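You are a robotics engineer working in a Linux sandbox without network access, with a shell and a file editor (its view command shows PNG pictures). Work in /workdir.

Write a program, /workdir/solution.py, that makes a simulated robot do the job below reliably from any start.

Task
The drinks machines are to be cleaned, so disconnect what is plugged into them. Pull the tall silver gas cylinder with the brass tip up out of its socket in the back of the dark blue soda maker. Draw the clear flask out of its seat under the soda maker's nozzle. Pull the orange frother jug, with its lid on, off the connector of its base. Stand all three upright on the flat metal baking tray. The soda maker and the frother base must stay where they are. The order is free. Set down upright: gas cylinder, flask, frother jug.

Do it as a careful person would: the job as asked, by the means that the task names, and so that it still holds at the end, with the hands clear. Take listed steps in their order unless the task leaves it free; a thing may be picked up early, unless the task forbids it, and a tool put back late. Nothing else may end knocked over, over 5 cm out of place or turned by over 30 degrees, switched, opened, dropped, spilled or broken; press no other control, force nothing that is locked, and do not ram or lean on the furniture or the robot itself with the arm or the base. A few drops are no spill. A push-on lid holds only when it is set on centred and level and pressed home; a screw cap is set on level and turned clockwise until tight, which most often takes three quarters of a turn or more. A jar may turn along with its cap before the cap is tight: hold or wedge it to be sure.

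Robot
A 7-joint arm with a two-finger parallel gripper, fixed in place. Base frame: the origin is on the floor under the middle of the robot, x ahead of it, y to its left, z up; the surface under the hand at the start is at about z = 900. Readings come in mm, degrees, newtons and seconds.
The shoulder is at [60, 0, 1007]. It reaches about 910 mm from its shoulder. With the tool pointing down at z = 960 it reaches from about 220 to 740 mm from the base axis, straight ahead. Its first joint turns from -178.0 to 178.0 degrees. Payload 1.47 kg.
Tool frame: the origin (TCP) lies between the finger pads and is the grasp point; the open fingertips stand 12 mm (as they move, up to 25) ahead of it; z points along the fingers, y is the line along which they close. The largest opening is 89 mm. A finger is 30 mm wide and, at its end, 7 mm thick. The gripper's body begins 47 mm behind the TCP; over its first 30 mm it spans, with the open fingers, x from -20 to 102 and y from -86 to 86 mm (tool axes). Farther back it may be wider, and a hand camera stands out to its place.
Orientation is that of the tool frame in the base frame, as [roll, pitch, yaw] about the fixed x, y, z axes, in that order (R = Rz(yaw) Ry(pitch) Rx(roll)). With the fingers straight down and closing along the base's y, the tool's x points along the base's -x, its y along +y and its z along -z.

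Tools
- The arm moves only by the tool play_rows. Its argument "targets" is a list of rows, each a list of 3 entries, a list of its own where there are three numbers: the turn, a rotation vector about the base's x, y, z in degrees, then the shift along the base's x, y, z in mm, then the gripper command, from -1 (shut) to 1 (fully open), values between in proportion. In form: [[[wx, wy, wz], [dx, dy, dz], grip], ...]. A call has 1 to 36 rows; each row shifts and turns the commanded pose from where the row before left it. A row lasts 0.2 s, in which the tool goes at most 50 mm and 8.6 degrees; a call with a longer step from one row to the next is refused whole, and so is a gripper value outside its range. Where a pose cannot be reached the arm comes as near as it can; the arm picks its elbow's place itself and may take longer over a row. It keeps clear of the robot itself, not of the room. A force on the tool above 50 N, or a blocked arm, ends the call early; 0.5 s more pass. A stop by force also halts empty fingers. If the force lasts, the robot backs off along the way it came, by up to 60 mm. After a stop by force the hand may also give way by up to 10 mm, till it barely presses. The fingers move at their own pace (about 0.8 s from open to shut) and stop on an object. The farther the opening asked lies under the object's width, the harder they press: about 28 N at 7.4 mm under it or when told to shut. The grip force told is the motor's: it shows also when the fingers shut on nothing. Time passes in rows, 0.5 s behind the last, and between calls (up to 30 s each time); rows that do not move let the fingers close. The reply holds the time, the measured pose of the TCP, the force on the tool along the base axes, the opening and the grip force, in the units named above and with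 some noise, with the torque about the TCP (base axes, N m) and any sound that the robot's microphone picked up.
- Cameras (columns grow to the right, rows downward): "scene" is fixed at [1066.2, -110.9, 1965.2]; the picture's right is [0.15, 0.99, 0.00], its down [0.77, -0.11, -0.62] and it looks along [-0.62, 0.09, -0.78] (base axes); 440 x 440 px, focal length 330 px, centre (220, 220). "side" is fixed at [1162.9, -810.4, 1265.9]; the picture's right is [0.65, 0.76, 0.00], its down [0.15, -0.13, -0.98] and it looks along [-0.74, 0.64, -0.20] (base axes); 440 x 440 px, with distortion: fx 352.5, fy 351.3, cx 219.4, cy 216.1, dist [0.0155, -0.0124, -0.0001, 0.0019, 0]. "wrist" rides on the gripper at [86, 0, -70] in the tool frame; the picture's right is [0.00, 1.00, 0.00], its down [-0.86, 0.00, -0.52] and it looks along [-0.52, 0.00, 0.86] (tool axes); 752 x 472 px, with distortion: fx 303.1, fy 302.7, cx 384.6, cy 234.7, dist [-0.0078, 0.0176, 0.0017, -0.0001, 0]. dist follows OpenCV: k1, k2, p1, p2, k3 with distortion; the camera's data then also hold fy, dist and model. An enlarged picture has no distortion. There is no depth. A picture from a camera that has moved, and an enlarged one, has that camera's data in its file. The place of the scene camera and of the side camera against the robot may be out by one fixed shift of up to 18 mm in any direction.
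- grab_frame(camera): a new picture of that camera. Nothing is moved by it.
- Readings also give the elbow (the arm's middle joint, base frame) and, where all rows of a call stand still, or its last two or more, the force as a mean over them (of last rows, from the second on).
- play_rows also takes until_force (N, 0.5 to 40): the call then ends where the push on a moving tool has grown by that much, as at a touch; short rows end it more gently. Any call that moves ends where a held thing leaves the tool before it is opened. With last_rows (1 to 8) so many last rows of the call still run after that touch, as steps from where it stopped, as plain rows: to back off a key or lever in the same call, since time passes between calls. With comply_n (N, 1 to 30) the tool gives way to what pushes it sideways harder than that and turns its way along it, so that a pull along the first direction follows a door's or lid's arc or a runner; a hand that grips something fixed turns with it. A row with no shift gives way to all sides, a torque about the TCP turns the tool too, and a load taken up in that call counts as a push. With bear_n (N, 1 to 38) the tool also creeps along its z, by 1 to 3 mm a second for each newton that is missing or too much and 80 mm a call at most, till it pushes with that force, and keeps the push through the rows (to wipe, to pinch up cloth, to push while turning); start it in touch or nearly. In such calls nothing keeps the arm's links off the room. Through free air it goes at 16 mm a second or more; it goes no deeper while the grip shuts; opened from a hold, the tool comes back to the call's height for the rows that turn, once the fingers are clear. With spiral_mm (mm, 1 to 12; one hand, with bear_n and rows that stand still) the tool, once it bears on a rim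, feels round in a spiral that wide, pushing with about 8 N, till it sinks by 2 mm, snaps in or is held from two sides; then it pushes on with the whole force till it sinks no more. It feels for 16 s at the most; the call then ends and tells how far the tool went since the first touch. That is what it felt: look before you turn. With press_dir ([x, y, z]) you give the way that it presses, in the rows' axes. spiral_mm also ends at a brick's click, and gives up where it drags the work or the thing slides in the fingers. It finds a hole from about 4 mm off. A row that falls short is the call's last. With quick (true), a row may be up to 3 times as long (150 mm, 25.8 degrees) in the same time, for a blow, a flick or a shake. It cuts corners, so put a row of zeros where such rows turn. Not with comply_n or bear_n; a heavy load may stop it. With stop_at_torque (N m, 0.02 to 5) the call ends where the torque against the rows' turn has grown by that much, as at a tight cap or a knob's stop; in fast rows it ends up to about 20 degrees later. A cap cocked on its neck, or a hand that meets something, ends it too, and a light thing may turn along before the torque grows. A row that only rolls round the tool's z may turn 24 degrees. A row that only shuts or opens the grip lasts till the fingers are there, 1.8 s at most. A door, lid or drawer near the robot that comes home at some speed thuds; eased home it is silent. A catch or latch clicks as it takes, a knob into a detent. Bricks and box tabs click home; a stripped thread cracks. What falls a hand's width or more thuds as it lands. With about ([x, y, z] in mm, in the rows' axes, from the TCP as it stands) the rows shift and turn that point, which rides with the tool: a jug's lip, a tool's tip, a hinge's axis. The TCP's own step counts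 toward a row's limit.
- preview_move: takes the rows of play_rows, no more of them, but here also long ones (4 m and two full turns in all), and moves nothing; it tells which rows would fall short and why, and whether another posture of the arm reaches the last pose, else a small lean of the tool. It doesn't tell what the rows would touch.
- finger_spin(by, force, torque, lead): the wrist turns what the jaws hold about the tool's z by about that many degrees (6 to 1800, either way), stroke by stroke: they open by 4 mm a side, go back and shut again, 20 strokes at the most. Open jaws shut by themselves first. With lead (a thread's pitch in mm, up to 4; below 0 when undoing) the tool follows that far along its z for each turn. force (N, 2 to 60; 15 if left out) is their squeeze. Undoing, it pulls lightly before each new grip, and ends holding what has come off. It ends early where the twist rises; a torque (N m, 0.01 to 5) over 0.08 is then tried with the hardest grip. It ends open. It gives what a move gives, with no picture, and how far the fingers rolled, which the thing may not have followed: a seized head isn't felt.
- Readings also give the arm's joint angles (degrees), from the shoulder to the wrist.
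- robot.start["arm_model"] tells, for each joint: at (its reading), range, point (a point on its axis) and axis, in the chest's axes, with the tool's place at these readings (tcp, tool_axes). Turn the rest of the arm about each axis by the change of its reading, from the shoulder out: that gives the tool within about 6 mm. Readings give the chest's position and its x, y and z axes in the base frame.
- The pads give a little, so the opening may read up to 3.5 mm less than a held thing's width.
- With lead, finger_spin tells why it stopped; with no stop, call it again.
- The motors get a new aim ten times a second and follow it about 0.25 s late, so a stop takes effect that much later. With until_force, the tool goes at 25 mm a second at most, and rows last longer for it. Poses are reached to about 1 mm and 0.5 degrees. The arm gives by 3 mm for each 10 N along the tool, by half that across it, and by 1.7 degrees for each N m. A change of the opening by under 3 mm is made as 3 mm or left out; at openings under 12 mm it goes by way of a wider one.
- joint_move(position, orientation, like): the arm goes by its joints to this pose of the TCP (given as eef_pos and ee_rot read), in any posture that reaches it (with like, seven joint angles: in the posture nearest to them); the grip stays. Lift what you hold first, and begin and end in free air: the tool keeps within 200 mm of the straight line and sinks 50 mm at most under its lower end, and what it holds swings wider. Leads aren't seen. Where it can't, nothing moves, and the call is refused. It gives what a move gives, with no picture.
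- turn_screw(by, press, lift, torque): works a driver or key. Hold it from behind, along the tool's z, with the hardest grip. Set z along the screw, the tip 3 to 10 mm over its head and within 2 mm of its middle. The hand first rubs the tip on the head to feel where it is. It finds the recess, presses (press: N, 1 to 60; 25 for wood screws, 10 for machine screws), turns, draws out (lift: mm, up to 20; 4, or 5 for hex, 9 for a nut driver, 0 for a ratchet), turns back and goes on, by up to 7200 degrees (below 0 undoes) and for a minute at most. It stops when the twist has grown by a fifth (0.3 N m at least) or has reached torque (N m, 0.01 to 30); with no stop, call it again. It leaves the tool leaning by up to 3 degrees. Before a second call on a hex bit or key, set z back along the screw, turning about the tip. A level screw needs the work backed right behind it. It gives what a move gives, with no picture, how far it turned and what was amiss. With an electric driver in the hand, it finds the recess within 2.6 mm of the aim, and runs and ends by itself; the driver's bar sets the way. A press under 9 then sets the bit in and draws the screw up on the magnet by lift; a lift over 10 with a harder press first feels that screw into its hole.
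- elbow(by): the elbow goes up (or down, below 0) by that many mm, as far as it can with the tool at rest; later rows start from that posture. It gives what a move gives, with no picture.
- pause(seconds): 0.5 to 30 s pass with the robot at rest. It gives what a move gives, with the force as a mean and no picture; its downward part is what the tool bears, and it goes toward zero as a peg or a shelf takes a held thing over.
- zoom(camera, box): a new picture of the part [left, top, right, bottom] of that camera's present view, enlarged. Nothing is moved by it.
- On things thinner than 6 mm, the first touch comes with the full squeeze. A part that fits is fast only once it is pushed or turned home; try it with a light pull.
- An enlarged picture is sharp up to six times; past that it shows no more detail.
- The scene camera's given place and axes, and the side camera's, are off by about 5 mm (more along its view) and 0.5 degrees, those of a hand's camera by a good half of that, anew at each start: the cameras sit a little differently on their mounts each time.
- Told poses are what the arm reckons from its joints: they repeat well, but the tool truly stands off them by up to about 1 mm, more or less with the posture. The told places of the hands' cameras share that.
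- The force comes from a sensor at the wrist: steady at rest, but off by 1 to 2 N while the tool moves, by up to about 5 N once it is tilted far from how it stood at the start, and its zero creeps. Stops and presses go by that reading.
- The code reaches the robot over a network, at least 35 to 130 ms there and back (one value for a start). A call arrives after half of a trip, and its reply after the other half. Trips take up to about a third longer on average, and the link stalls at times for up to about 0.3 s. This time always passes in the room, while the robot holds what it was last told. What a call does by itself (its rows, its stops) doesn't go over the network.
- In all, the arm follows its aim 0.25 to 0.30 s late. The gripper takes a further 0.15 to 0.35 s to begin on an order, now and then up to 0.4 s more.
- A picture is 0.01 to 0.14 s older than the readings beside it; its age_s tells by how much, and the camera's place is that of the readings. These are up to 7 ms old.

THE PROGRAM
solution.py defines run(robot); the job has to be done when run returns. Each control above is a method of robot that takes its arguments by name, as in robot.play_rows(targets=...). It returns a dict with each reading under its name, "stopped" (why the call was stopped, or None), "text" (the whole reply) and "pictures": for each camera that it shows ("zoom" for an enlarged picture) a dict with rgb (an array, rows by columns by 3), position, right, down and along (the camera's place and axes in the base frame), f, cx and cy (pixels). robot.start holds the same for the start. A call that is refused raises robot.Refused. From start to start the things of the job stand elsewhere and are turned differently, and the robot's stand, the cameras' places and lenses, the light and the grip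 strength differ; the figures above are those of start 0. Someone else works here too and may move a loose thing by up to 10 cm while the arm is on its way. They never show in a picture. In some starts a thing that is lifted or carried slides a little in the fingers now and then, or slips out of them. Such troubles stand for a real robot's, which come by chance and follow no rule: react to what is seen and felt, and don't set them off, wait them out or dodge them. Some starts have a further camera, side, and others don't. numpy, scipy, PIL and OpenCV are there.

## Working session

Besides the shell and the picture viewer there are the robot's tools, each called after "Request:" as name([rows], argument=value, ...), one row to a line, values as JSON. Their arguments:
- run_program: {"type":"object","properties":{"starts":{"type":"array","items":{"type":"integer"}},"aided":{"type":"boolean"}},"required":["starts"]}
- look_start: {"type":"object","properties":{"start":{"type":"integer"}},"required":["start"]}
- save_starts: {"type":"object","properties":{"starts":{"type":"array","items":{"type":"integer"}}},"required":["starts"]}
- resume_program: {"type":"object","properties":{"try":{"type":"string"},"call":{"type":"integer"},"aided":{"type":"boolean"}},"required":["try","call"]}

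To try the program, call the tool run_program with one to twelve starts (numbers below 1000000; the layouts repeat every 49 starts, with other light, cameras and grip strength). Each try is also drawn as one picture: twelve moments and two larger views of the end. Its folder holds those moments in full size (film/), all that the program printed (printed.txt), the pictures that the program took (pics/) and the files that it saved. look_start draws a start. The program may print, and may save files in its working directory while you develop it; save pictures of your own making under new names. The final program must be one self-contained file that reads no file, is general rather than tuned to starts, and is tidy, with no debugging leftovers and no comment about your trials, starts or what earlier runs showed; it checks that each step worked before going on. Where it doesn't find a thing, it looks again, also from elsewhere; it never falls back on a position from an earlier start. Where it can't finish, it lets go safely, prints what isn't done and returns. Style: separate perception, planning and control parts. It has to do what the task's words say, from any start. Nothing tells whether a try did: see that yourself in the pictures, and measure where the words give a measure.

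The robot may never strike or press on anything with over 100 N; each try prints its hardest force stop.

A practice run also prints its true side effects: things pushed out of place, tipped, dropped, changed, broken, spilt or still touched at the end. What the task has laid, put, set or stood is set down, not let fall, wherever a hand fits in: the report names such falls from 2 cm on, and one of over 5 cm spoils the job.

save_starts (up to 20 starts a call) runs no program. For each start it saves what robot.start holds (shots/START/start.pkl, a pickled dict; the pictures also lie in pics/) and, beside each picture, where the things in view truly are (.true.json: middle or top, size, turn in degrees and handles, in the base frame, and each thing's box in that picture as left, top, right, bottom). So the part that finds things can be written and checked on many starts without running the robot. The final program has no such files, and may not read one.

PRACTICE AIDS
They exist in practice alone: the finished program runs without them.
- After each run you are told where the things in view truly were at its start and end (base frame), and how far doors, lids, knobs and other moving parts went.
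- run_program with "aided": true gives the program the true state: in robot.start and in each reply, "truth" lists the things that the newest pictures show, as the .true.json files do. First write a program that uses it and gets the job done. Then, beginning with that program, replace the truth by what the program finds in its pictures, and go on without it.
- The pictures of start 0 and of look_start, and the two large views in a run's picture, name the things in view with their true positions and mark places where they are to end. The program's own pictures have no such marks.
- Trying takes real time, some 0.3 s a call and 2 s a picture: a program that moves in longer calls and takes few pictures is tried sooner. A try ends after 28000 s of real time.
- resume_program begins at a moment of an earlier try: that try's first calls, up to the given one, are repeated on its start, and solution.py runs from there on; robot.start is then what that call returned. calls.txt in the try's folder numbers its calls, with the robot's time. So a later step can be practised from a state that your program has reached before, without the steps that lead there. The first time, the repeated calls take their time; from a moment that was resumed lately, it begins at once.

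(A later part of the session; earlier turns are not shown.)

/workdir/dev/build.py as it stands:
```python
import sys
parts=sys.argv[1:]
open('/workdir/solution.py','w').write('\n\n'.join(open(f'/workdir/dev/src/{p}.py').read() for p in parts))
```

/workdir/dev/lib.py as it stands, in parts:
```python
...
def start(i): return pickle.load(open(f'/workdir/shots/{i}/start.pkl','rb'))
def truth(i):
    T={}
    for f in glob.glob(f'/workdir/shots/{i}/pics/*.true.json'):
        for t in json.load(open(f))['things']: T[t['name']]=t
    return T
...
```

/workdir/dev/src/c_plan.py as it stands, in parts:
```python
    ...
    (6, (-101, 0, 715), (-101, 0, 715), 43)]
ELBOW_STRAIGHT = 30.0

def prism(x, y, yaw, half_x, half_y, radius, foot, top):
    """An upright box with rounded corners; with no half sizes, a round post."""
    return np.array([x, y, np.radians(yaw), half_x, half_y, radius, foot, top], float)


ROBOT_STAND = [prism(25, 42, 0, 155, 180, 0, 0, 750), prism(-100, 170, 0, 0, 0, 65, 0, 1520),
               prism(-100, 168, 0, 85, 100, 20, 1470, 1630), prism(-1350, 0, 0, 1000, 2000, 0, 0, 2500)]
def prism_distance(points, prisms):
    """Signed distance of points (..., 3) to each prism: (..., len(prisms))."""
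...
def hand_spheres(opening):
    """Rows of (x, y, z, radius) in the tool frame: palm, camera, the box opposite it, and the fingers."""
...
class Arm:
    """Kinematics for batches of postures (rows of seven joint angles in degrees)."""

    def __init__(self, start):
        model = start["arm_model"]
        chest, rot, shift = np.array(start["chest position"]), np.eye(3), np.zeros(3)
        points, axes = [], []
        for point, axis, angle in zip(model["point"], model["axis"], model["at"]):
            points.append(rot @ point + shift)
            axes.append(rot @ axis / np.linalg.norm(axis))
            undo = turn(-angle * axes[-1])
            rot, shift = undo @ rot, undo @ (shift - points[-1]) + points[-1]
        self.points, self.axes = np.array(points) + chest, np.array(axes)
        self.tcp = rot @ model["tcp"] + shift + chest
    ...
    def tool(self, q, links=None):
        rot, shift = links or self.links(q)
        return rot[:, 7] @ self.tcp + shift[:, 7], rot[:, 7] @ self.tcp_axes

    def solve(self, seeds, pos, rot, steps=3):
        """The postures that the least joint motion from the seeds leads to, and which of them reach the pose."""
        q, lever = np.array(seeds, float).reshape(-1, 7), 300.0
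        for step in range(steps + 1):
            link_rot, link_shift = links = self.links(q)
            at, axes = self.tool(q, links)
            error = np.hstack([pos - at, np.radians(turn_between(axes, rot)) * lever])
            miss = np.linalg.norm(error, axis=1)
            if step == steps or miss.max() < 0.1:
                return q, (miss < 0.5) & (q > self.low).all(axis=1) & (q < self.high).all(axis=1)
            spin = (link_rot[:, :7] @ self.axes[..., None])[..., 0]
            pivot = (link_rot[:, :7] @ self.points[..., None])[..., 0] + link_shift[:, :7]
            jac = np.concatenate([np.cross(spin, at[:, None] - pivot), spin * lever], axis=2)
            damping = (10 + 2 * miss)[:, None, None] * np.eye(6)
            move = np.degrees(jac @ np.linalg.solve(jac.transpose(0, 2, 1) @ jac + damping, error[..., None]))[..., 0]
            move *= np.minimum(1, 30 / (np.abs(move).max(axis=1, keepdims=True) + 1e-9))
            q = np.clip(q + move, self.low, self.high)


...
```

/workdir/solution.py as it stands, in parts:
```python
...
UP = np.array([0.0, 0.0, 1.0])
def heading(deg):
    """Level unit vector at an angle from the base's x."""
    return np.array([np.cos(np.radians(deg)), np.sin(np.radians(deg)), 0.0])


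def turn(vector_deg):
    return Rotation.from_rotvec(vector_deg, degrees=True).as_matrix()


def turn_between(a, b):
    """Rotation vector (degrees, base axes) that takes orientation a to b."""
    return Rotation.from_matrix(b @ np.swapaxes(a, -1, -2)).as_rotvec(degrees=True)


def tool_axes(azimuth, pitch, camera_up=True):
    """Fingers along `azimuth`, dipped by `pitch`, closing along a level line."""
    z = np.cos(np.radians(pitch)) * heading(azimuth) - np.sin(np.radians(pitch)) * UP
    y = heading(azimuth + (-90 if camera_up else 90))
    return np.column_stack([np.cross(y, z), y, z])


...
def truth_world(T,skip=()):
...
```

```bash
cd /workdir; python3 - <<'E'
s=open('dev/src/c_plan.py').read()
i=s.index('    def solve(self')
s=s[:i]+'''    def _jacobian(self, links, point):
        """Shift of a point (mm) and turn (mm at LEVER) for a radian of each joint: (n, 7, 6)."""
        rot, shift = links
        spin = (rot[:, :7] @ self.axes[..., None])[..., 0]
        pivot = (rot[:, :7] @ self.points[..., None])[..., 0] + shift[:, :7]
        return np.concatenate([np.cross(spin, point[:, None] - pivot), spin * self.LEVER], axis=2)

    def solve(self, seeds, pos, rot, steps=3):
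        """The postures that the least joint motion from the seeds leads to, and which of them reach the pose."""
        q = np.array(seeds, float).reshape(-1, 7)
        for step in range(steps + 1):
            links = self.links(q)
            at, axes = self.tool(q, links)
            error = np.hstack([pos - at, np.radians(turn_between(axes, rot)) * self.LEVER])
            miss = np.linalg.norm(error, axis=1)
            if step == steps or miss.max() < 0.1:
                return q, (miss < 0.5) & (q > self.low).all(axis=1) & (q < self.high).all(axis=1)
            jac, damping = self._jacobian(links, at), (10 + 2 * miss)[:, None, None] * np.eye(6)
            move = np.degrees(jac @ np.linalg.solve(jac.transpose(0, 2, 1) @ jac + damping, error[..., None]))[..., 0]
            move *= np.minimum(1, 30 / (np.abs(move).max(axis=1, keepdims=True) + 1e-9))
            q = np.clip(q + move, self.low, self.high)

    def elbow(self, q):
        """The elbow's height, the joint motion that lifts it with the tool at rest, and mm gained per degree."""
        rot, shift = links = self.links(q)
        elbow = rot[:, 3] @ self.points[3] + shift[:, 3]
        free = np.linalg.svd(self._jacobian(links, self.tool(q, links)[0]))[0][:, :, 6]
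        gain = np.radians((self._jacobian(links, elbow)[:, :3, 2] * free[:, :3]).sum(axis=1))
        return elbow[:, 2], free * np.sign(gain)[:, None], np.abs(gain)


def move_length(moves):
    """Size of moves (rows of shift, turn and elbow rise) in mm, a degree counting as four."""
    return np.maximum(np.linalg.norm(moves[..., :3], axis=-1), 4 * np.linalg.norm(moves[..., 3:6], axis=-1))


def move_between(pos, rot, to_pos, to_rot):
    spin = turn_between(rot, to_rot)
    return np.concatenate([to_pos - pos, spin, np.zeros_like(spin[..., :1])], axis=-1)


def shift_by(vector):
    return np.r_[vector, np.zeros(4)]


class Space:
    """Clearance of the arm from itself and from obstacles, and of the hand (spheres in the tool frame) from its own."""

    def __init__(self, arm, arm_obstacles, hand_obstacles, hand):
        self.arm = arm
        self.arm_prisms, self.hand_prisms = (np.array(list(p) + ROBOT_STAND) for p in (arm_obstacles, hand_obstacles))
        self.centres = np.vstack([arm.spheres[:, :3], hand[:, :3] @ arm.tcp_axes.T + arm.tcp])
        self.radii = np.r_[arm.spheres[:, 3], hand[:, 3]].astype(np.float32)
        self.links = np.r_[arm.sphere_links, np.full(len(hand), 7)]
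        apart = self.links[:, None] - self.links[None, :]
        self.pairs = np.nonzero((apart >= 4) | ((self.links[:, None] == 7) & (self.links[None, :] == 4)))

    def clearance(self, q):
        rot, shift = self.arm.links(q)
        centres = np.empty((len(rot), len(self.links), 3), np.float32)
        for link in range(8):
            mine = self.links == link
            centres[:, mine] = self.centres[mine] @ rot[:, link].transpose(0, 2, 1) + shift[:, link, None]
        a, b = self.pairs
        room = (np.linalg.norm(centres[:, a] - centres[:, b], axis=2) - self.radii[a] - self.radii[b]).min(axis=1)
        for part, prisms in ((self.links == 7, self.hand_prisms), ((self.links >= 2) & (self.links < 7), self.arm_prisms)):
            room = np.minimum(room, (prism_distance(centres[:, part], prisms).min(axis=2) - self.radii[part]).min(axis=1))
        return room

    def sweep(self, q, moves, margin):
        """Predicts straight tool moves and elbow swings from postures, as far as each keeps its margin.

        Gives the postures reached, the part of each move that is made, and a cost that grows with joint
        travel and tightness. A move that begins inside the margin may not come any closer.
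        """
        q, moves = np.array(q, float).reshape(-1, 7), np.reshape(moves, (-1, 7))
        pos, rot = self.arm.tool(q)
        stride, rise = 1 / np.ceil(move_length(moves) / 14 + 1e-6), moves[:, 6]
        done, cost, room = np.zeros(len(q)), np.zeros(len(q)), self.clearance(q)
        live = np.arange(len(q))
        while len(live):
            seeds, good, swung = q[live], np.ones(len(live), bool), rise[live] != 0
            if swung.any():
                which = live[swung]
                _, way, gain = self.arm.elbow(q[which])
                stride[which] = np.minimum(7 * gain / np.abs(rise[which]), 1 - done[which])
                seeds[swung] += way * (stride[which] * rise[which] / (gain + 1e-9))[:, None]
                good[swung] = gain > 0.15
            part = moves[live] * (done[live] + stride[live])[:, None]
            new, solved = self.arm.solve(seeds, pos[live] + part[:, :3], turn(part[:, 3:6]) @ rot[live])
            travel, new_room = np.abs(new - q[live]).max(axis=1), self.clearance(new)
            good &= solved & (travel < 9) & (new_room >= np.minimum(margin, room[live] - 0.05))
            live, new, travel, new_room = live[good], new[good], travel[good], new_room[good]
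            q[live], room[live] = new, new_room
            cost[live] += (1 + travel / 3) * (1 + (np.maximum(0, 50 - new_room) / 20) ** 2)
            done[live] += stride[live]
            live = live[done[live] < 0.9999]
        return q, done.round(3), cost

    def follow(self, q, legs, margin):
        """Cost of making the legs (n, legs, 7) one after the other from n postures; infinite where one fails."""
        q, total = np.array(q, float).reshape(-1, 7), np.zeros(len(legs))
        for leg in np.swapaxes(legs, 0, 1):
            live = np.isfinite(total)
            if live.any():
                q[live], part, cost = self.sweep(q[live], leg[live], margin)
                total[live] += np.where(part == 1, cost, np.inf)
        return total


class Router:
    """Grows a tree of predicted moves from a posture till it reaches a goal from which the goal's legs can be made.

    A goal has a pose (pos, rot), a cost, and legs: straight moves that are judged in `leg_space`.
    """

    BATCH, STOP_COST = 64, 12.0

    def __init__(self, space, leg_space, goals, rng, upright=False):
        self.arm, self.space, self.leg_space, self.rng, self.upright = space.arm, space, leg_space, rng, upright
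        self.goals = goals
        self.pos, self.rot, self.cost, self.legs = (np.array([getattr(g, k) for g in goals]) for k in ("pos", "rot", "cost", "legs"))
        self.postures, self.costs, self.paths = np.zeros((0, 7)), np.zeros(0), []

    def _pick(self, weight, count):
        return self.rng.choice(len(weight), count, p=weight / weight.sum())

    def _toward(self, nodes, aims):
        """Moves from the nodes to the goals; large turns go either way round."""
        moves = move_between(*self.arm.tool(self.postures[nodes]), self.pos[aims], self.rot[aims])
        angle = np.linalg.norm(moves[:, 3:6], axis=1)
        other = (angle > 130) & (self.rng.random(len(nodes)) < 0.4)
        moves[other, 3:6] *= (1 - 360 / angle[other])[:, None]
        return moves

    def _swings(self, count, upward):
        moves = np.zeros((count, 7))
        moves[:, 6] = self.rng.uniform(10, 200, count) * np.where(self.rng.random(count) < upward, 1, -0.6)
        return moves

    def _wander(self, nodes, aims):
        """Random moves: part of the way to a goal, to the free room about the robot, or of the elbow alone."""
        count, rng = len(nodes), self.rng
        moves = self._toward(nodes, aims)
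        moves[:, :6] *= rng.uniform(-0.1, 1, (count, 2)).repeat(3, axis=1)
        bearing, radius = np.radians(rng.uniform(-110, 110, count)), rng.uniform(150, 450, count)
        inner = np.column_stack([radius * np.cos(bearing), radius * np.sin(bearing), rng.uniform(150, 650, count)])
        inward = rng.random(count) < 0.5
        moves[inward, :3] = (self.arm.points[0] + inner - self.arm.tool(self.postures[nodes])[0])[inward]
        moves[:, :6] += rng.normal(0, 1, (count, 6)) * [100, 100, 100, 25, 25, 45] * rng.random((count, 1))
        if self.upright:
            moves[:, 3:5] = 0
        moves[:count // 5] = self._swings(count // 5, 0.7)
        return moves

    def _grow(self, nodes, moves, margin, whole=False):
        """Adds the ends of the moves to the tree; gives the new nodes and the moves that they come from."""
        q, part, cost = self.space.sweep(self.postures[nodes], moves, margin)
        moves = moves * part[:, None]
        kept = np.nonzero(part == 1 if whole else (move_length(moves) > 25) | (np.abs(moves[:, 6]) > 6))[0]
        self.paths += [self.paths[nodes[i]] + [moves[i]] for i in kept]
        self.costs = np.r_[self.costs, self.costs[nodes[kept]] + cost[kept] + self.STOP_COST]
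        self.postures = np.vstack([self.postures, q[kept]])
        return np.arange(len(self.paths) - len(kept), len(self.paths)), kept

    def route(self, start, margin, leg_margin, rounds=40, patience=3):
        """The cheapest way found, as (goal, moves), or None."""
        self.postures, self.costs, self.paths = np.array([start], float), np.zeros(1), [[]]
        best, best_cost, fresh = None, np.inf, np.zeros(self.BATCH, int)
        for attempt in range(rounds):
            liking = np.exp((self.cost.min() - self.cost) / (40 + 10 * attempt))
            aims = self._pick(liking, len(fresh))
            there, kept = self._grow(fresh, self._toward(fresh, aims), margin, whole=True)
            if len(there):
                again = self.rng.integers(len(there), size=min(self.BATCH, 6 * len(there)))
                swung, made = self._grow(there[again], self._swings(len(again), 0.5), margin)
                there, aims = np.r_[there, swung], np.r_[aims[kept], aims[kept][again][made]]
                total = self.costs[there] + self.cost[aims]
                total += 0.5 * self.leg_space.follow(self.postures[there], self.legs[aims], leg_margin)
                i = np.argmin(total)
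                if total[i] < best_cost:
                    best, best_cost = (self.goals[aims[i]], self.paths[there[i]]), total[i]
            if best:
                patience -= 1
                if patience < 0 or len(best[1]) == 1:
                    break
            gaps = np.linalg.norm((self.postures[:, None] - self.postures[::1 + len(self.paths) // 300]) / 60, axis=2)
            weight = np.exp(-self.costs / 300) / (1 + (gaps < 1).sum(axis=1)) ** 2 * (self.costs < best_cost)
            roots = self._pick(weight, self.BATCH)
            fresh = np.r_[self._grow(roots, self._wander(roots, self._pick(liking, self.BATCH)), margin + 8)[0], roots[:12]]
        return best
'''
s=s.replace('''in degrees)."""

    def __init__(self, start):''','''in degrees)."""

    LEVER = 300.0

    def __init__(self, start):''').replace("ELBOW_STRAIGHT = 30.0","ELBOW_STRAIGHT = 28.0")
open('dev/src/c_plan.py','w').write(s)
E
cat > dev/src/x_grasp.py <<'E'
from types import SimpleNamespace as NS
CLUTTER=[prism(1230,0,0,1000,2000,0,0,1020),prism(1560,0,0,1000,2000,0,0,1075),prism(1230,1600,0,1000,1000,0,0,1060)]
LOW=[prism(1230,0,0,1000,2000,0,0,1015)]
def stack(x,y,parts):
    return np.array([[x,y,z,r] for z,r in parts],float)
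def shape(kind,x,y,foot,hd=90):
    if kind=='flask': return stack(x,y,[(foot+z,r) for z,r in [(25,44),(50,42),(75,42),(100,42),(130,42),(165,30),(195,23)]])
    if kind=='cyl': return stack(x,y,[(foot+z,32) for z in range(15,250,22)]+[(foot+270,18),(foot+292,14)])
    h=heading(hd)*81
    return np.vstack([stack(x,y,[(foot+z,r) for z,r in [(30,52),(65,49),(100,53),(135,14)]]),stack(x+h[0],y+h[1],[(foot+36,9),(foot+108,9)])])
def in_tool(S,pos,rot): return np.c_[(S[:,:3]-pos)@rot,S[:,3]]
def room(S,pos,rot,W):
    """least clearance of tool spheres at one or more places"""
    P=(S[:,:3]@rot.T)[None]+np.reshape(pos,(-1,1,3))
    return (prism_distance(P,W).min(2)-S[:,3]).min()
def reachable(arm,pos,rot,reach=712):
    return np.linalg.norm(pos-247*rot[:,2]-arm.points[0])<reach
OWN={'flask':('flask','flask2','flask3'),'cyl':('cyl','cyl2','cyl3'),'jug':('jug','knob','jh','jh2','jh3')}
HIDDEN=('spinner','gjug','strip','plug','egg','glasses')
def exit_move(arm,S,pos,rot,P,need=6):
    """shortest steep move from pos that ends clear of everything"""
    best=None
    for d,a in [(0,0)]+[(d,a) for d in (40,80,120) for a in range(0,360,30)]:
        side=heading(a)*d
        low=(S[:,:3]@rot.T+pos+side)
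        h=next((h for h in range(0,260,15) if h>=0.9*d and room(S,pos+side+UP*h,rot,CLUTTER)>23),None)
        if h is None: continue
        m=side+UP*h;r0=room(S,pos,rot,P);r1=room(S,pos+m,rot,P)
        if not reachable(arm,pos+m,rot,700) or room(S,np.linspace(pos,pos+m,10),rot,P)<min(need,r0-0.5): continue
        c=d+5*max(0,25-r1)
        if best is None or c<best[0]: best=(c,m)
        if c==0: break
    return best
def grasp_goals(arm,kind,W,f,c,yaw):
    known={k:v for k,v in W.items() if k not in HIDDEN}
    P=list(known.values());rest=[v for k,v in known.items() if k not in OWN[kind]]
    goals=[]
    if kind=='jug':
        j=W['jug'][:2];bar=np.array([*W['jh'][:2],1002]);w=28;held=12
        opts=[(az,p,True,bar,d,(abs(p-36)*6+abs(az+10)*1.5+(d-10)*5)) for az in range(-30,16,5) for p in (30,33,36,40) for d in (10,14)]
        S=shape('jug',*j,924)
    elif kind=='flask':
        w=62;held=42
        opts=[(yaw+180+rel,p,up,np.array([*f[:2],1126]),7,(0 if up else 60)) for rel in range(-80,81,10) for p in (0,5,10) for up in (True,False)]
        S=shape('flask',*f[:2],920)
    else:
        w=40;held=22
        opts=[(az,p,True,np.array([*c[:2],1211]),d,abs(p-20)+3*(d-4)) for az in range(-180,180,15) for p in (5,20,35,50,65) for d in (4,10)]
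        S=shape('cyl',*c[:2],920)
    H=hand_spheres(w)
    for az,p,up,pt,ahead,cost in opts:
        R=tool_axes(az,p,up);pos=pt-R[:,2]*ahead
        if not reachable(arm,pos,R): continue
        rm=room(H,[pos-R[:,2]*s for s in (0,10,20,35,50)],R,P)
        if rm<0.5: continue
        back=next((b for b in (70,90,110,130,150) if room(H,pos-R[:,2]*b,R,P)>23),None)
        if back is None: continue
        pre=pos-R[:,2]*back;e=exit_move(arm,H,pre,R,P)
        if e is None: continue
        load=in_tool(S,pos,R);HL=np.vstack([hand_spheres(held),load])
        if kind=='flask':
            u=heading(yaw);out=(u*1.0-heading(az)*0.6);out*=115/(out@u)
            free=[UP*11,out]
        elif kind=='jug': free=[UP*15,UP*15]
        else: free=[UP*25,UP*30]
        x=exit_move(arm,HL,pos+sum(free),R,rest)
        if x is None: continue
        legs=[shift_by(m) for m in [-e[1],R[:,2]*back,*free,x[1]]]
        goals.append(NS(pos=pre+e[1],rot=R,cost=cost+12*max(0,12-rm)+0.3*(e[0]+x[0]),legs=legs,load=load,w=w,held=held,az=az,p=p,up=up,grasp=pos,axis=S[0,:2],foot=924 if kind=='jug' else 920,rm=rm))
    return goals
def place_goals(arm,g,spot,P):
    goals=[];HL=np.vstack([hand_spheres(g.held),g.load]);H=hand_spheres(g.w)
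    for az in range(-130,31,10):
        T=turn([0,0,az-g.az]);pos=np.array([*spot,903])+T@(g.grasp-[*g.axis,g.foot]);R=T@g.rot
        if not reachable(arm,pos,R,690) or room(HL,pos+UP*30,R,P)<12: continue
        x=exit_move(arm,HL,pos+UP*40,R,P,15);back=pos-R[:,2]*70
        e=exit_move(arm,H,back,R,P,15)
        if x is None or e is None or room(H,np.linspace(pos,back,4),R,P)<15: continue
        goals.append(NS(pos=pos+UP*40+x[1],rot=R,cost=x[0]+e[0],legs=[shift_by(m) for m in [-x[1],-UP*40,-R[:,2]*70,e[1]]],az=az))
    return goals
E
cat > dev/off.py <<'E'
import sys,time; sys.path.insert(0,'/workdir/dev');sys.path.insert(0,'/workdir')
import lib, numpy as np
from solution import *
def world(i):
    T=lib.truth(i);T['soda flask0']=T['soda flask'];T['gas cylinder0']=T['gas cylinder']
    return truth_world(T)+(np.array(T['baking tray']['centre']),)
def runpath(sp,q,moves,true=None):
    m=99
    for mv in moves:
        n=1 if true is None else 5
        for k in range(n):
            q=sp.sweep(q,mv/n,-999)[0][0]
            if true is not None: m=min(m,true.clearance(q)[0])
    return q,round(float(m))
def desc(moves): return ''.join('e' if m[6] else 'm' for m in moves)
if __name__=='__main__':
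  for i in map(int,sys.argv[1:]):
    st=lib.start(i);arm=Arm(st);rng=np.random.default_rng(0);q=np.array(st['joint angles'])
    W,f,c,yaw,tray=world(i);o=f'{i:2d} '
    for kind,d in (('jug',(-20,-110)),('flask',(30,15)),('cyl',(-60,100))):
        known=[v for k,v in W.items() if k not in HIDDEN]
        t=time.time();goals=grasp_goals(arm,kind,W,f,c,yaw);tg=time.time()-t
        if not goals: o+=f'| {kind} NO GOALS';continue
        H=hand_spheres(goals[0].w)
        sp=Space(arm,known+CLUTTER,known+CLUTTER,H);ls=Space(arm,known+LOW,[],H)
        r=Router(sp,ls,goals,rng).route(q,20,12)
        if r is None: o+=f'| {kind} NO GRASP ({len(goals)}) {time.time()-t:.0f}s';continue
        g,moves=r;q,_=runpath(sp,q,moves)
        o+=f'| {kind} az{g.az:.0f} p{g.p}{"" if g.up else "dn"} r{g.rm:.0f} {desc(moves)} {time.time()-t:.0f}s '
        hid=[W[k] for k in HIDDEN]
        q,m=runpath(sp,q,g.legs,Space(arm,hid,hid,H));o+=f'h{m} '
        for k in OWN[kind]: del W[k]
        known=[v for k,v in W.items() if k not in HIDDEN]
        spot=tray[:2]+d;t=time.time()
        H=np.vstack([hand_spheres(g.held),g.load]);sp=Space(arm,known+CLUTTER,known+CLUTTER,H);ls=Space(arm,known+LOW,[],H)
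        goals=place_goals(arm,g,spot,known)
        r=Router(sp,ls,goals,rng,True).route(q,20,12) if goals else None
        if r is None: o+=f'NO PLACE ({len(goals)}) {time.time()-t:.0f}s {q.round()}';break
        p,moves=r;o+=f'-> az{p.az} {desc(moves)} {time.time()-t:.0f}s '
        q,_=runpath(sp,q,moves+p.legs)
        W['put'+kind]=prism(*spot,0,0,0,{'jug':48,'flask':40,'cyl':30}[kind],900,{'jug':1050,'flask':1120,'cyl':1210}[kind])
    print(o,flush=True)
E
python3 dev/build.py a_head c_plan x_dev x_grasp; export OMP_NUM_THREADS=1 OPENBLAS_NUM_THREADS=1; (timeout 550 python3 dev/off.py 0 1 2 3 4 > /tmp/a.txt 2>&1 &  timeout 550 python3 dev/off.py 5 6 7 8 10 > /tmp/b.txt 2>&1; wait); cat /tmp/a.txt /tmp/b.txt
```

```text
 0 | jug az-5 p30 r2 mmm 2s h2 NO PLACE (0) 0s [ 57.  35.  15.  53. -67.  78.  79.]
 1 | jug az-20 p40 r3 mm 1s h11 NO PLACE (0) 0s [ 59.  35.  20.  52. -62.  96.  89.]
 2 | jug az-10 p36 r2 mm 2s h16 NO PLACE (0) 0s [ 57.  35.  17.  52. -63.  85.  81.]
 3 | jug az-5 p33 r2 mmemm 1s h9 NO PLACE (0) 0s [ 59.  38.  29.  55. -74.  88.  88.]
 4 | jug az-10 p33 r2 mmm 1s h9 NO PLACE (0) 0s [ 38.  42.  59.  61. -92.  98.  91.]
 5 | jug az0 p30 r1 mmmmmm 3s h2 NO PLACE (0) 0s [ 59.  32.  11.  58. -63.  71.  77.]
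 6 | jug NO GRASP (23) 3s| flask az45 p5dn r9 mmmmmemmmmmmmme 6s h19 -> az-20 mmmmmme 2s | cyl NO GRASP (2) 5s
 7 | jug NO GRASP (29) 3s| flask NO GRASP (89) 6s| cyl az-30 p35 r3 mmmmmmemmemmmm 2s h36 -> az30 mmmmmmm 1s 
 8 | jug az-10 p33 r2 mme 1s h9 NO PLACE (0) 0s [-84. -84.  51.  55.  66.  86.  43.]
10 | jug az0 p30 r1 m 0s h2 NO PLACE (0) 0s [ 52.  36.  30.  60. -77.  78.  86.]
```

```bash
cd /workdir; python3 - <<'E'
s=open('dev/src/c_plan.py').read()
i=s.index('class Router')
s=s[:i]+'''class Router:
    """Grows a tree of predicted moves from a posture till it reaches a goal from which the goal's legs can be made.

    A goal has a pose (pos, rot), a cost, and legs: straight moves that are judged in `leg_space`.
    """

    BATCH, STOP_COST = 64, 15.0
    WEIGHT = np.array([1.0, 1.0, 0.7, 0.8, 0.5, 0.5, 0.35])

    def __init__(self, space, leg_space, goals, rng, upright=False):
        self.arm, self.space, self.leg_space, self.rng, self.upright = space.arm, space, leg_space, rng, upright
        self.goals = goals
        self.pos, self.rot, self.cost, self.legs = (np.array([getattr(g, k) for g in goals]) for k in ("pos", "rot", "cost", "legs"))
        self.postures, self.costs, self.paths = np.zeros((0, 7)), np.zeros(0), []

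    def _gaps(self, a, b):
        return np.linalg.norm((a[:, None] - b) * self.WEIGHT, axis=2)

    def _end_postures(self, margin, leg_margin):
        """A sample of postures that would do at the goals, the goal of each, and its cost."""
        liking = np.exp((self.cost.min() - self.cost) / 80)
        aims = self.rng.choice(len(liking), 700, p=liking / liking.sum())
        q, good = self.arm.solve(self.rng.uniform(self.arm.low, self.arm.high, (700, 7)), self.pos[aims], self.rot[aims], 30)
        good[good] = self.space.clearance(q[good]) > margin if good.any() else False
        q, aims = q[good], aims[good]
        cost = self.cost[aims] + 0.5 * self.leg_space.follow(q, self.legs[aims], leg_margin)
        return q[np.isfinite(cost)], aims[np.isfinite(cost)], cost[np.isfinite(cost)]

    def _swings(self, count):
        moves = np.zeros((count, 7))
        moves[:, 6] = self.rng.uniform(10, 200, count) * self.rng.choice([1, -0.6], count)
        return moves

    def _wander(self, ends):
        """Nodes and moves that head for random postures, most of them about the way to the given ones."""
        count, rng = self.BATCH, self.rng
        mix = rng.random((count, 1))
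        targets = mix * self.postures[0] + (1 - mix) * ends + rng.normal(0, 50, (count, 7)) * rng.random((count, 1))
        targets[::6] = rng.uniform(self.arm.low, self.arm.high, targets[::6].shape)
        gaps = self._gaps(np.clip(targets, self.arm.low, self.arm.high), self.postures)
        nodes = np.argmin(gaps + 0.15 * self.costs, axis=1)
        q = self.postures[nodes]
        step = (targets - q) * np.minimum(1, rng.uniform(40, 110, count) / gaps[np.arange(count), nodes])[:, None]
        moves = move_between(*self.arm.tool(q), *self.arm.tool(q + step))
        if self.upright:
            moves[:, 3:5] = 0
        moves[1::6] = self._swings(len(moves[1::6]))
        return nodes, moves

    def _grow(self, nodes, moves, margin, whole=False):
        """Adds the ends of the moves to the tree; gives the new nodes and the moves that they come from."""
        q, part, cost = self.space.sweep(self.postures[nodes], moves, margin)
        moves = moves * part[:, None]
        kept = np.nonzero(part == 1 if whole else (move_length(moves) > 25) | (np.abs(moves[:, 6]) > 6))[0]
        self.paths += [self.paths[nodes[i]] + [moves[i]] for i in kept]
        self.costs = np.r_[self.costs, self.costs[nodes[kept]] + cost[kept] + self.STOP_COST]
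        self.postures = np.vstack([self.postures, q[kept]])
        return np.arange(len(self.paths) - len(kept), len(self.paths)), kept

    def _arrive(self, nodes, aims, margin, leg_margin):
        """Tries the goals straight from the nodes, with an elbow swing or without: (cost, goal, moves) of the best."""
        moves = move_between(*self.arm.tool(self.postures[nodes]), self.pos[aims], self.rot[aims])
        there, kept = self._grow(nodes, moves, margin, whole=True)
        if not len(there):
            return np.inf, None, None
        again = self.rng.integers(len(there), size=min(self.BATCH, 6 * len(there)))
        swung, made = self._grow(there[again], self._swings(len(again)), margin)
        there, aims = np.r_[there, swung], np.r_[aims[kept], aims[kept][again][made]]
        total = self.costs[there] + self.cost[aims] + 0.5 * self.leg_space.follow(self.postures[there], self.legs[aims], leg_margin)
        i = np.argmin(total)
        return total[i], self.goals[aims[i]], self.paths[there[i]]

    def route(self, start, margin, leg_margin, rounds=60, patience=4):
        """The cheapest way found, as (goal, moves), or None."""
        ends, end_goals, end_costs = self._end_postures(margin, leg_margin)
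        if not len(ends):
            return None
        self.postures, self.costs, self.paths = np.array([start], float), np.zeros(1), [[]]
        best, fresh = (np.inf, None, None), np.zeros(self.BATCH, int)

        def some_ends(q, spread):
            score = self._gaps(q, ends) + end_costs
            return np.argmin(score - spread * self.rng.gumbel(size=score.shape), axis=1)

        for attempt in range(rounds):
            found = self._arrive(fresh, end_goals[some_ends(self.postures[fresh], 25)], margin, leg_margin)
            best = min(best, found, key=lambda way: way[0])
            if np.isfinite(best[0]):
                patience -= 1
                if patience < 0 or len(best[2]) == 1:
                    break
            nodes, moves = self._wander(ends[some_ends(self.postures[np.zeros(self.BATCH, int)], 30 + 3 * attempt)])
            fresh = np.r_[self._grow(nodes, moves, margin + 8)[0], nodes[:8]]
        return best[1:] if np.isfinite(best[0]) else None
'''
open('dev/src/c_plan.py','w').write(s)
s=open('dev/src/x_grasp.py').read()
s=s.replace("room(HL,pos+UP*30,R,P)<12","room(HL,pos+UP*40,R,P)<12")
open('dev/src/x_grasp.py','w').write(s)
E
python3 dev/build.py a_head c_plan x_dev x_grasp; export OMP_NUM_THREADS=1 OPENBLAS_NUM_THREADS=1; (timeout 550 python3 dev/off.py 0 1 2 3 4 9 11 12 13 14 15 16 17 18 19 > /tmp/a.txt 2>&1 &  timeout 550 python3 dev/off.py 5 6 7 8 10 20 21 22 24 25 26 27 28 29 > /tmp/b.txt 2>&1; wait); cat /tmp/a.txt /tmp/b.txt
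```

```text
 0 | jug az-10 p33 r2 mm 2s h9 -> az10 mmmmme 1s | flask NO GRASP (6) 8s| cyl az60 p20 r6 emm 3s h38 -> az10 mm 2s 
 1 | jug az-10 p40 r1 mmm 2s h15 -> az-10 mmmm 5s | flask az78 p10 r9 mmm 3s h34 -> az0 mm 2s | cyl az-30 p20 r5 mmmeem 5s h35 -> az20 mmmmm 3s 
 2 | jug az-15 p36 r3 mm 2s h15 -> az10 mmmmme 5s | flask NO GRASP (4) 1s| cyl az15 p20 r7 memmemm 3s h13 -> az-30 mmmm 1s 
 3 | jug az-5 p36 r1 mm 2s h15 NO PLACE (15) 4s [ 53.  42.  43.  51. -81.  94.  86.]
 4 | jug az-10 p36 r2 mm 2s h15 -> az-10 memmmmmme 2s | flask az3 p10 r9 mmmmemm 5s h58 -> az-40 mmme 2s | cyl NO GOALS
 9 | jug az-10 p36 r2 mmmm 3s h16 NO PLACE (14) 5s [-91. -40. 142.  54. -28.  74.  75.]
11 | jug az-10 p36 r2 mm 2s h16 -> az0 mmmmmemm 2s | flask NO GRASP (28) 1s| cyl az45 p20 r7 mm 3s h35 -> az30 mm 1s 
12 | jug NO GRASP (1) 7s| flask az354 p5 r9 memm 4s h18 -> az20 mmememme 2s | cyl NO GRASP (7) 0s
13 | jug az-5 p36 r1 mmmmmmmm 5s h15 NO PLACE (16) 6s [ 63.  36.  16.  54. -63.  83.  84.]
14 | jug NO GRASP (23) 7s| flask az336 p5 r9 mmm 2s h38 -> az-40 mmmmm 1s | cyl az15 p20 r7 mmm 2s h31 -> az-20 mmm 2s 
15 | jug NO GRASP (12) 7s| flask az332 p5 r9 mmmmm 2s h28 -> az-30 mmmmmm 2s | cyl az45 p20 r7 memmmm 2s h39 -> az30 mmme 1s 
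16 | jug az-10 p30 r3 mmmmmm 3s h2 NO PLACE (15) 0s [-88. -38. 141.  61. -36.  71.  81.]
17 | jug az-5 p33 r2 mmm 2s h9 -> az0 mmmmmmme 2s | flask NO GRASP (28) 1s| cyl az45 p20 r6 mmmm 2s h34 -> az10 mm 1s 
18 | jug az-5 p33 r2 mm 2s h9 -> az-40 mmmm 3s | flask az368 p0 r9 mmem 3s h36 -> az20 mmmmmme 2s | cyl az30 p20 r7 emmm 2s h70 -> az-30 memm 2s 
19 | jug NO GRASP (29) 4s| flask NO GRASP (61) 6s| cyl az45 p20 r5 memmmmm 5s h43 -> az30 mme 1s 
 5 | jug az0 p30 r1 mmmm 2s h2 -> az20 mmmme 1s | flask az86 p5 r9 memmm 5s h35 -> az10 mem 2s | cyl az105 p5 r6 mmmm 7s h34 -> az30 mmemm 1s 
 6 | jug az-10 p36 r2 mmmmemem 2s h16 -> az-10 mememmmmmmm 5s | flask NO GRASP (89) 6s| cyl NO GRASP (2) 0s
 7 | jug az-10 p40 r1 mmmmmmmmmmm 5s h14 -> az-20 mmmmemmmmmmme 3s | flask az76 p10 r9 mmmmme 4s h35 -> az30 mmme 1s | cyl az-30 p20 r6 memmmmm 3s h40 -> az0 mmmmmmme 2s 
 8 | jug az-15 p36 r3 mme 2s h16 NO PLACE (15) 4s [-83. -86.  43.  57.  71.  96.  44.]
10 | jug az0 p30 r1 mm 2s h2 -> az-40 mmmmm 3s | flask NO GRASP (22) 1s| cyl az30 p35 r7 mm 2s h59 -> az0 mmm 2s 
20 | jug az-10 p36 r2 mmm 2s h16 -> az-50 emmmmmm 2s | flask NO GRASP (18) 1s| cyl az45 p20 r6 mm 3s h54 -> az-20 mm 2s 
21 | jug az-5 p33 r1 mmmm 2s h9 -> az30 mmmme 3s | flask NO GRASP (32) 7s| cyl az45 p20 r6 mmm 3s h34 -> az20 mm 1s 
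22 | jug az-20 p30 r5 mmmmm 2s h5 NO PLACE (15) 0s [ 48.  45.  54.  54. -95. 109.  96.]
24 | jug az0 p30 r1 mmmm 1s h2 -> az-60 emmmmmm 4s | flask az360 p5 r8 memm 3s h24 -> az-30 mmmme 1s | cyl NO GRASP (2) 0s
25 | jug az-10 p33 r2 mm 2s h9 -> az20 emmmme 2s | flask az303 p5dn r9 mmm 6s h21 -> az-40 mmmmm 3s | cyl az45 p20 r6 mm 2s h44 -> az30 mm 2s 
26 | jug az-5 p36 r1 mmmmmm 4s h15 -> az-60 mmmm 2s | flask az40 p0dn r9 mmmmmm 5s h24 -> az-10 mmmmme 1s | cyl az-60 p20 r7 memmmm 4s h45 -> az10 mmmmm 4s 
27 | jug az-5 p33 r1 mm 2s h9 -> az10 memme 4s | flask NO GRASP (48) 7s| cyl az45 p20 r7 ememm 3s h35 -> az20 mm 2s 
28 | jug NO GRASP (12) 5s| flask az435 p10 r9 mm 3s h24 -> az10 mmmmmmmmme 2s | cyl az135 p5 r7 mmmmmm 4s h31 NO PLACE (8) 4s [ 36.  38. -47.  47. 123. 133. -77.]
29 | jug az-5 p33 r2 mmmemm 2s h9 -> az30 mmmmmm 4s | flask NO GRASP (12) 1s| cyl az75 p35 r3 mm 3s h99 -> az-20 mmm 1s 
```

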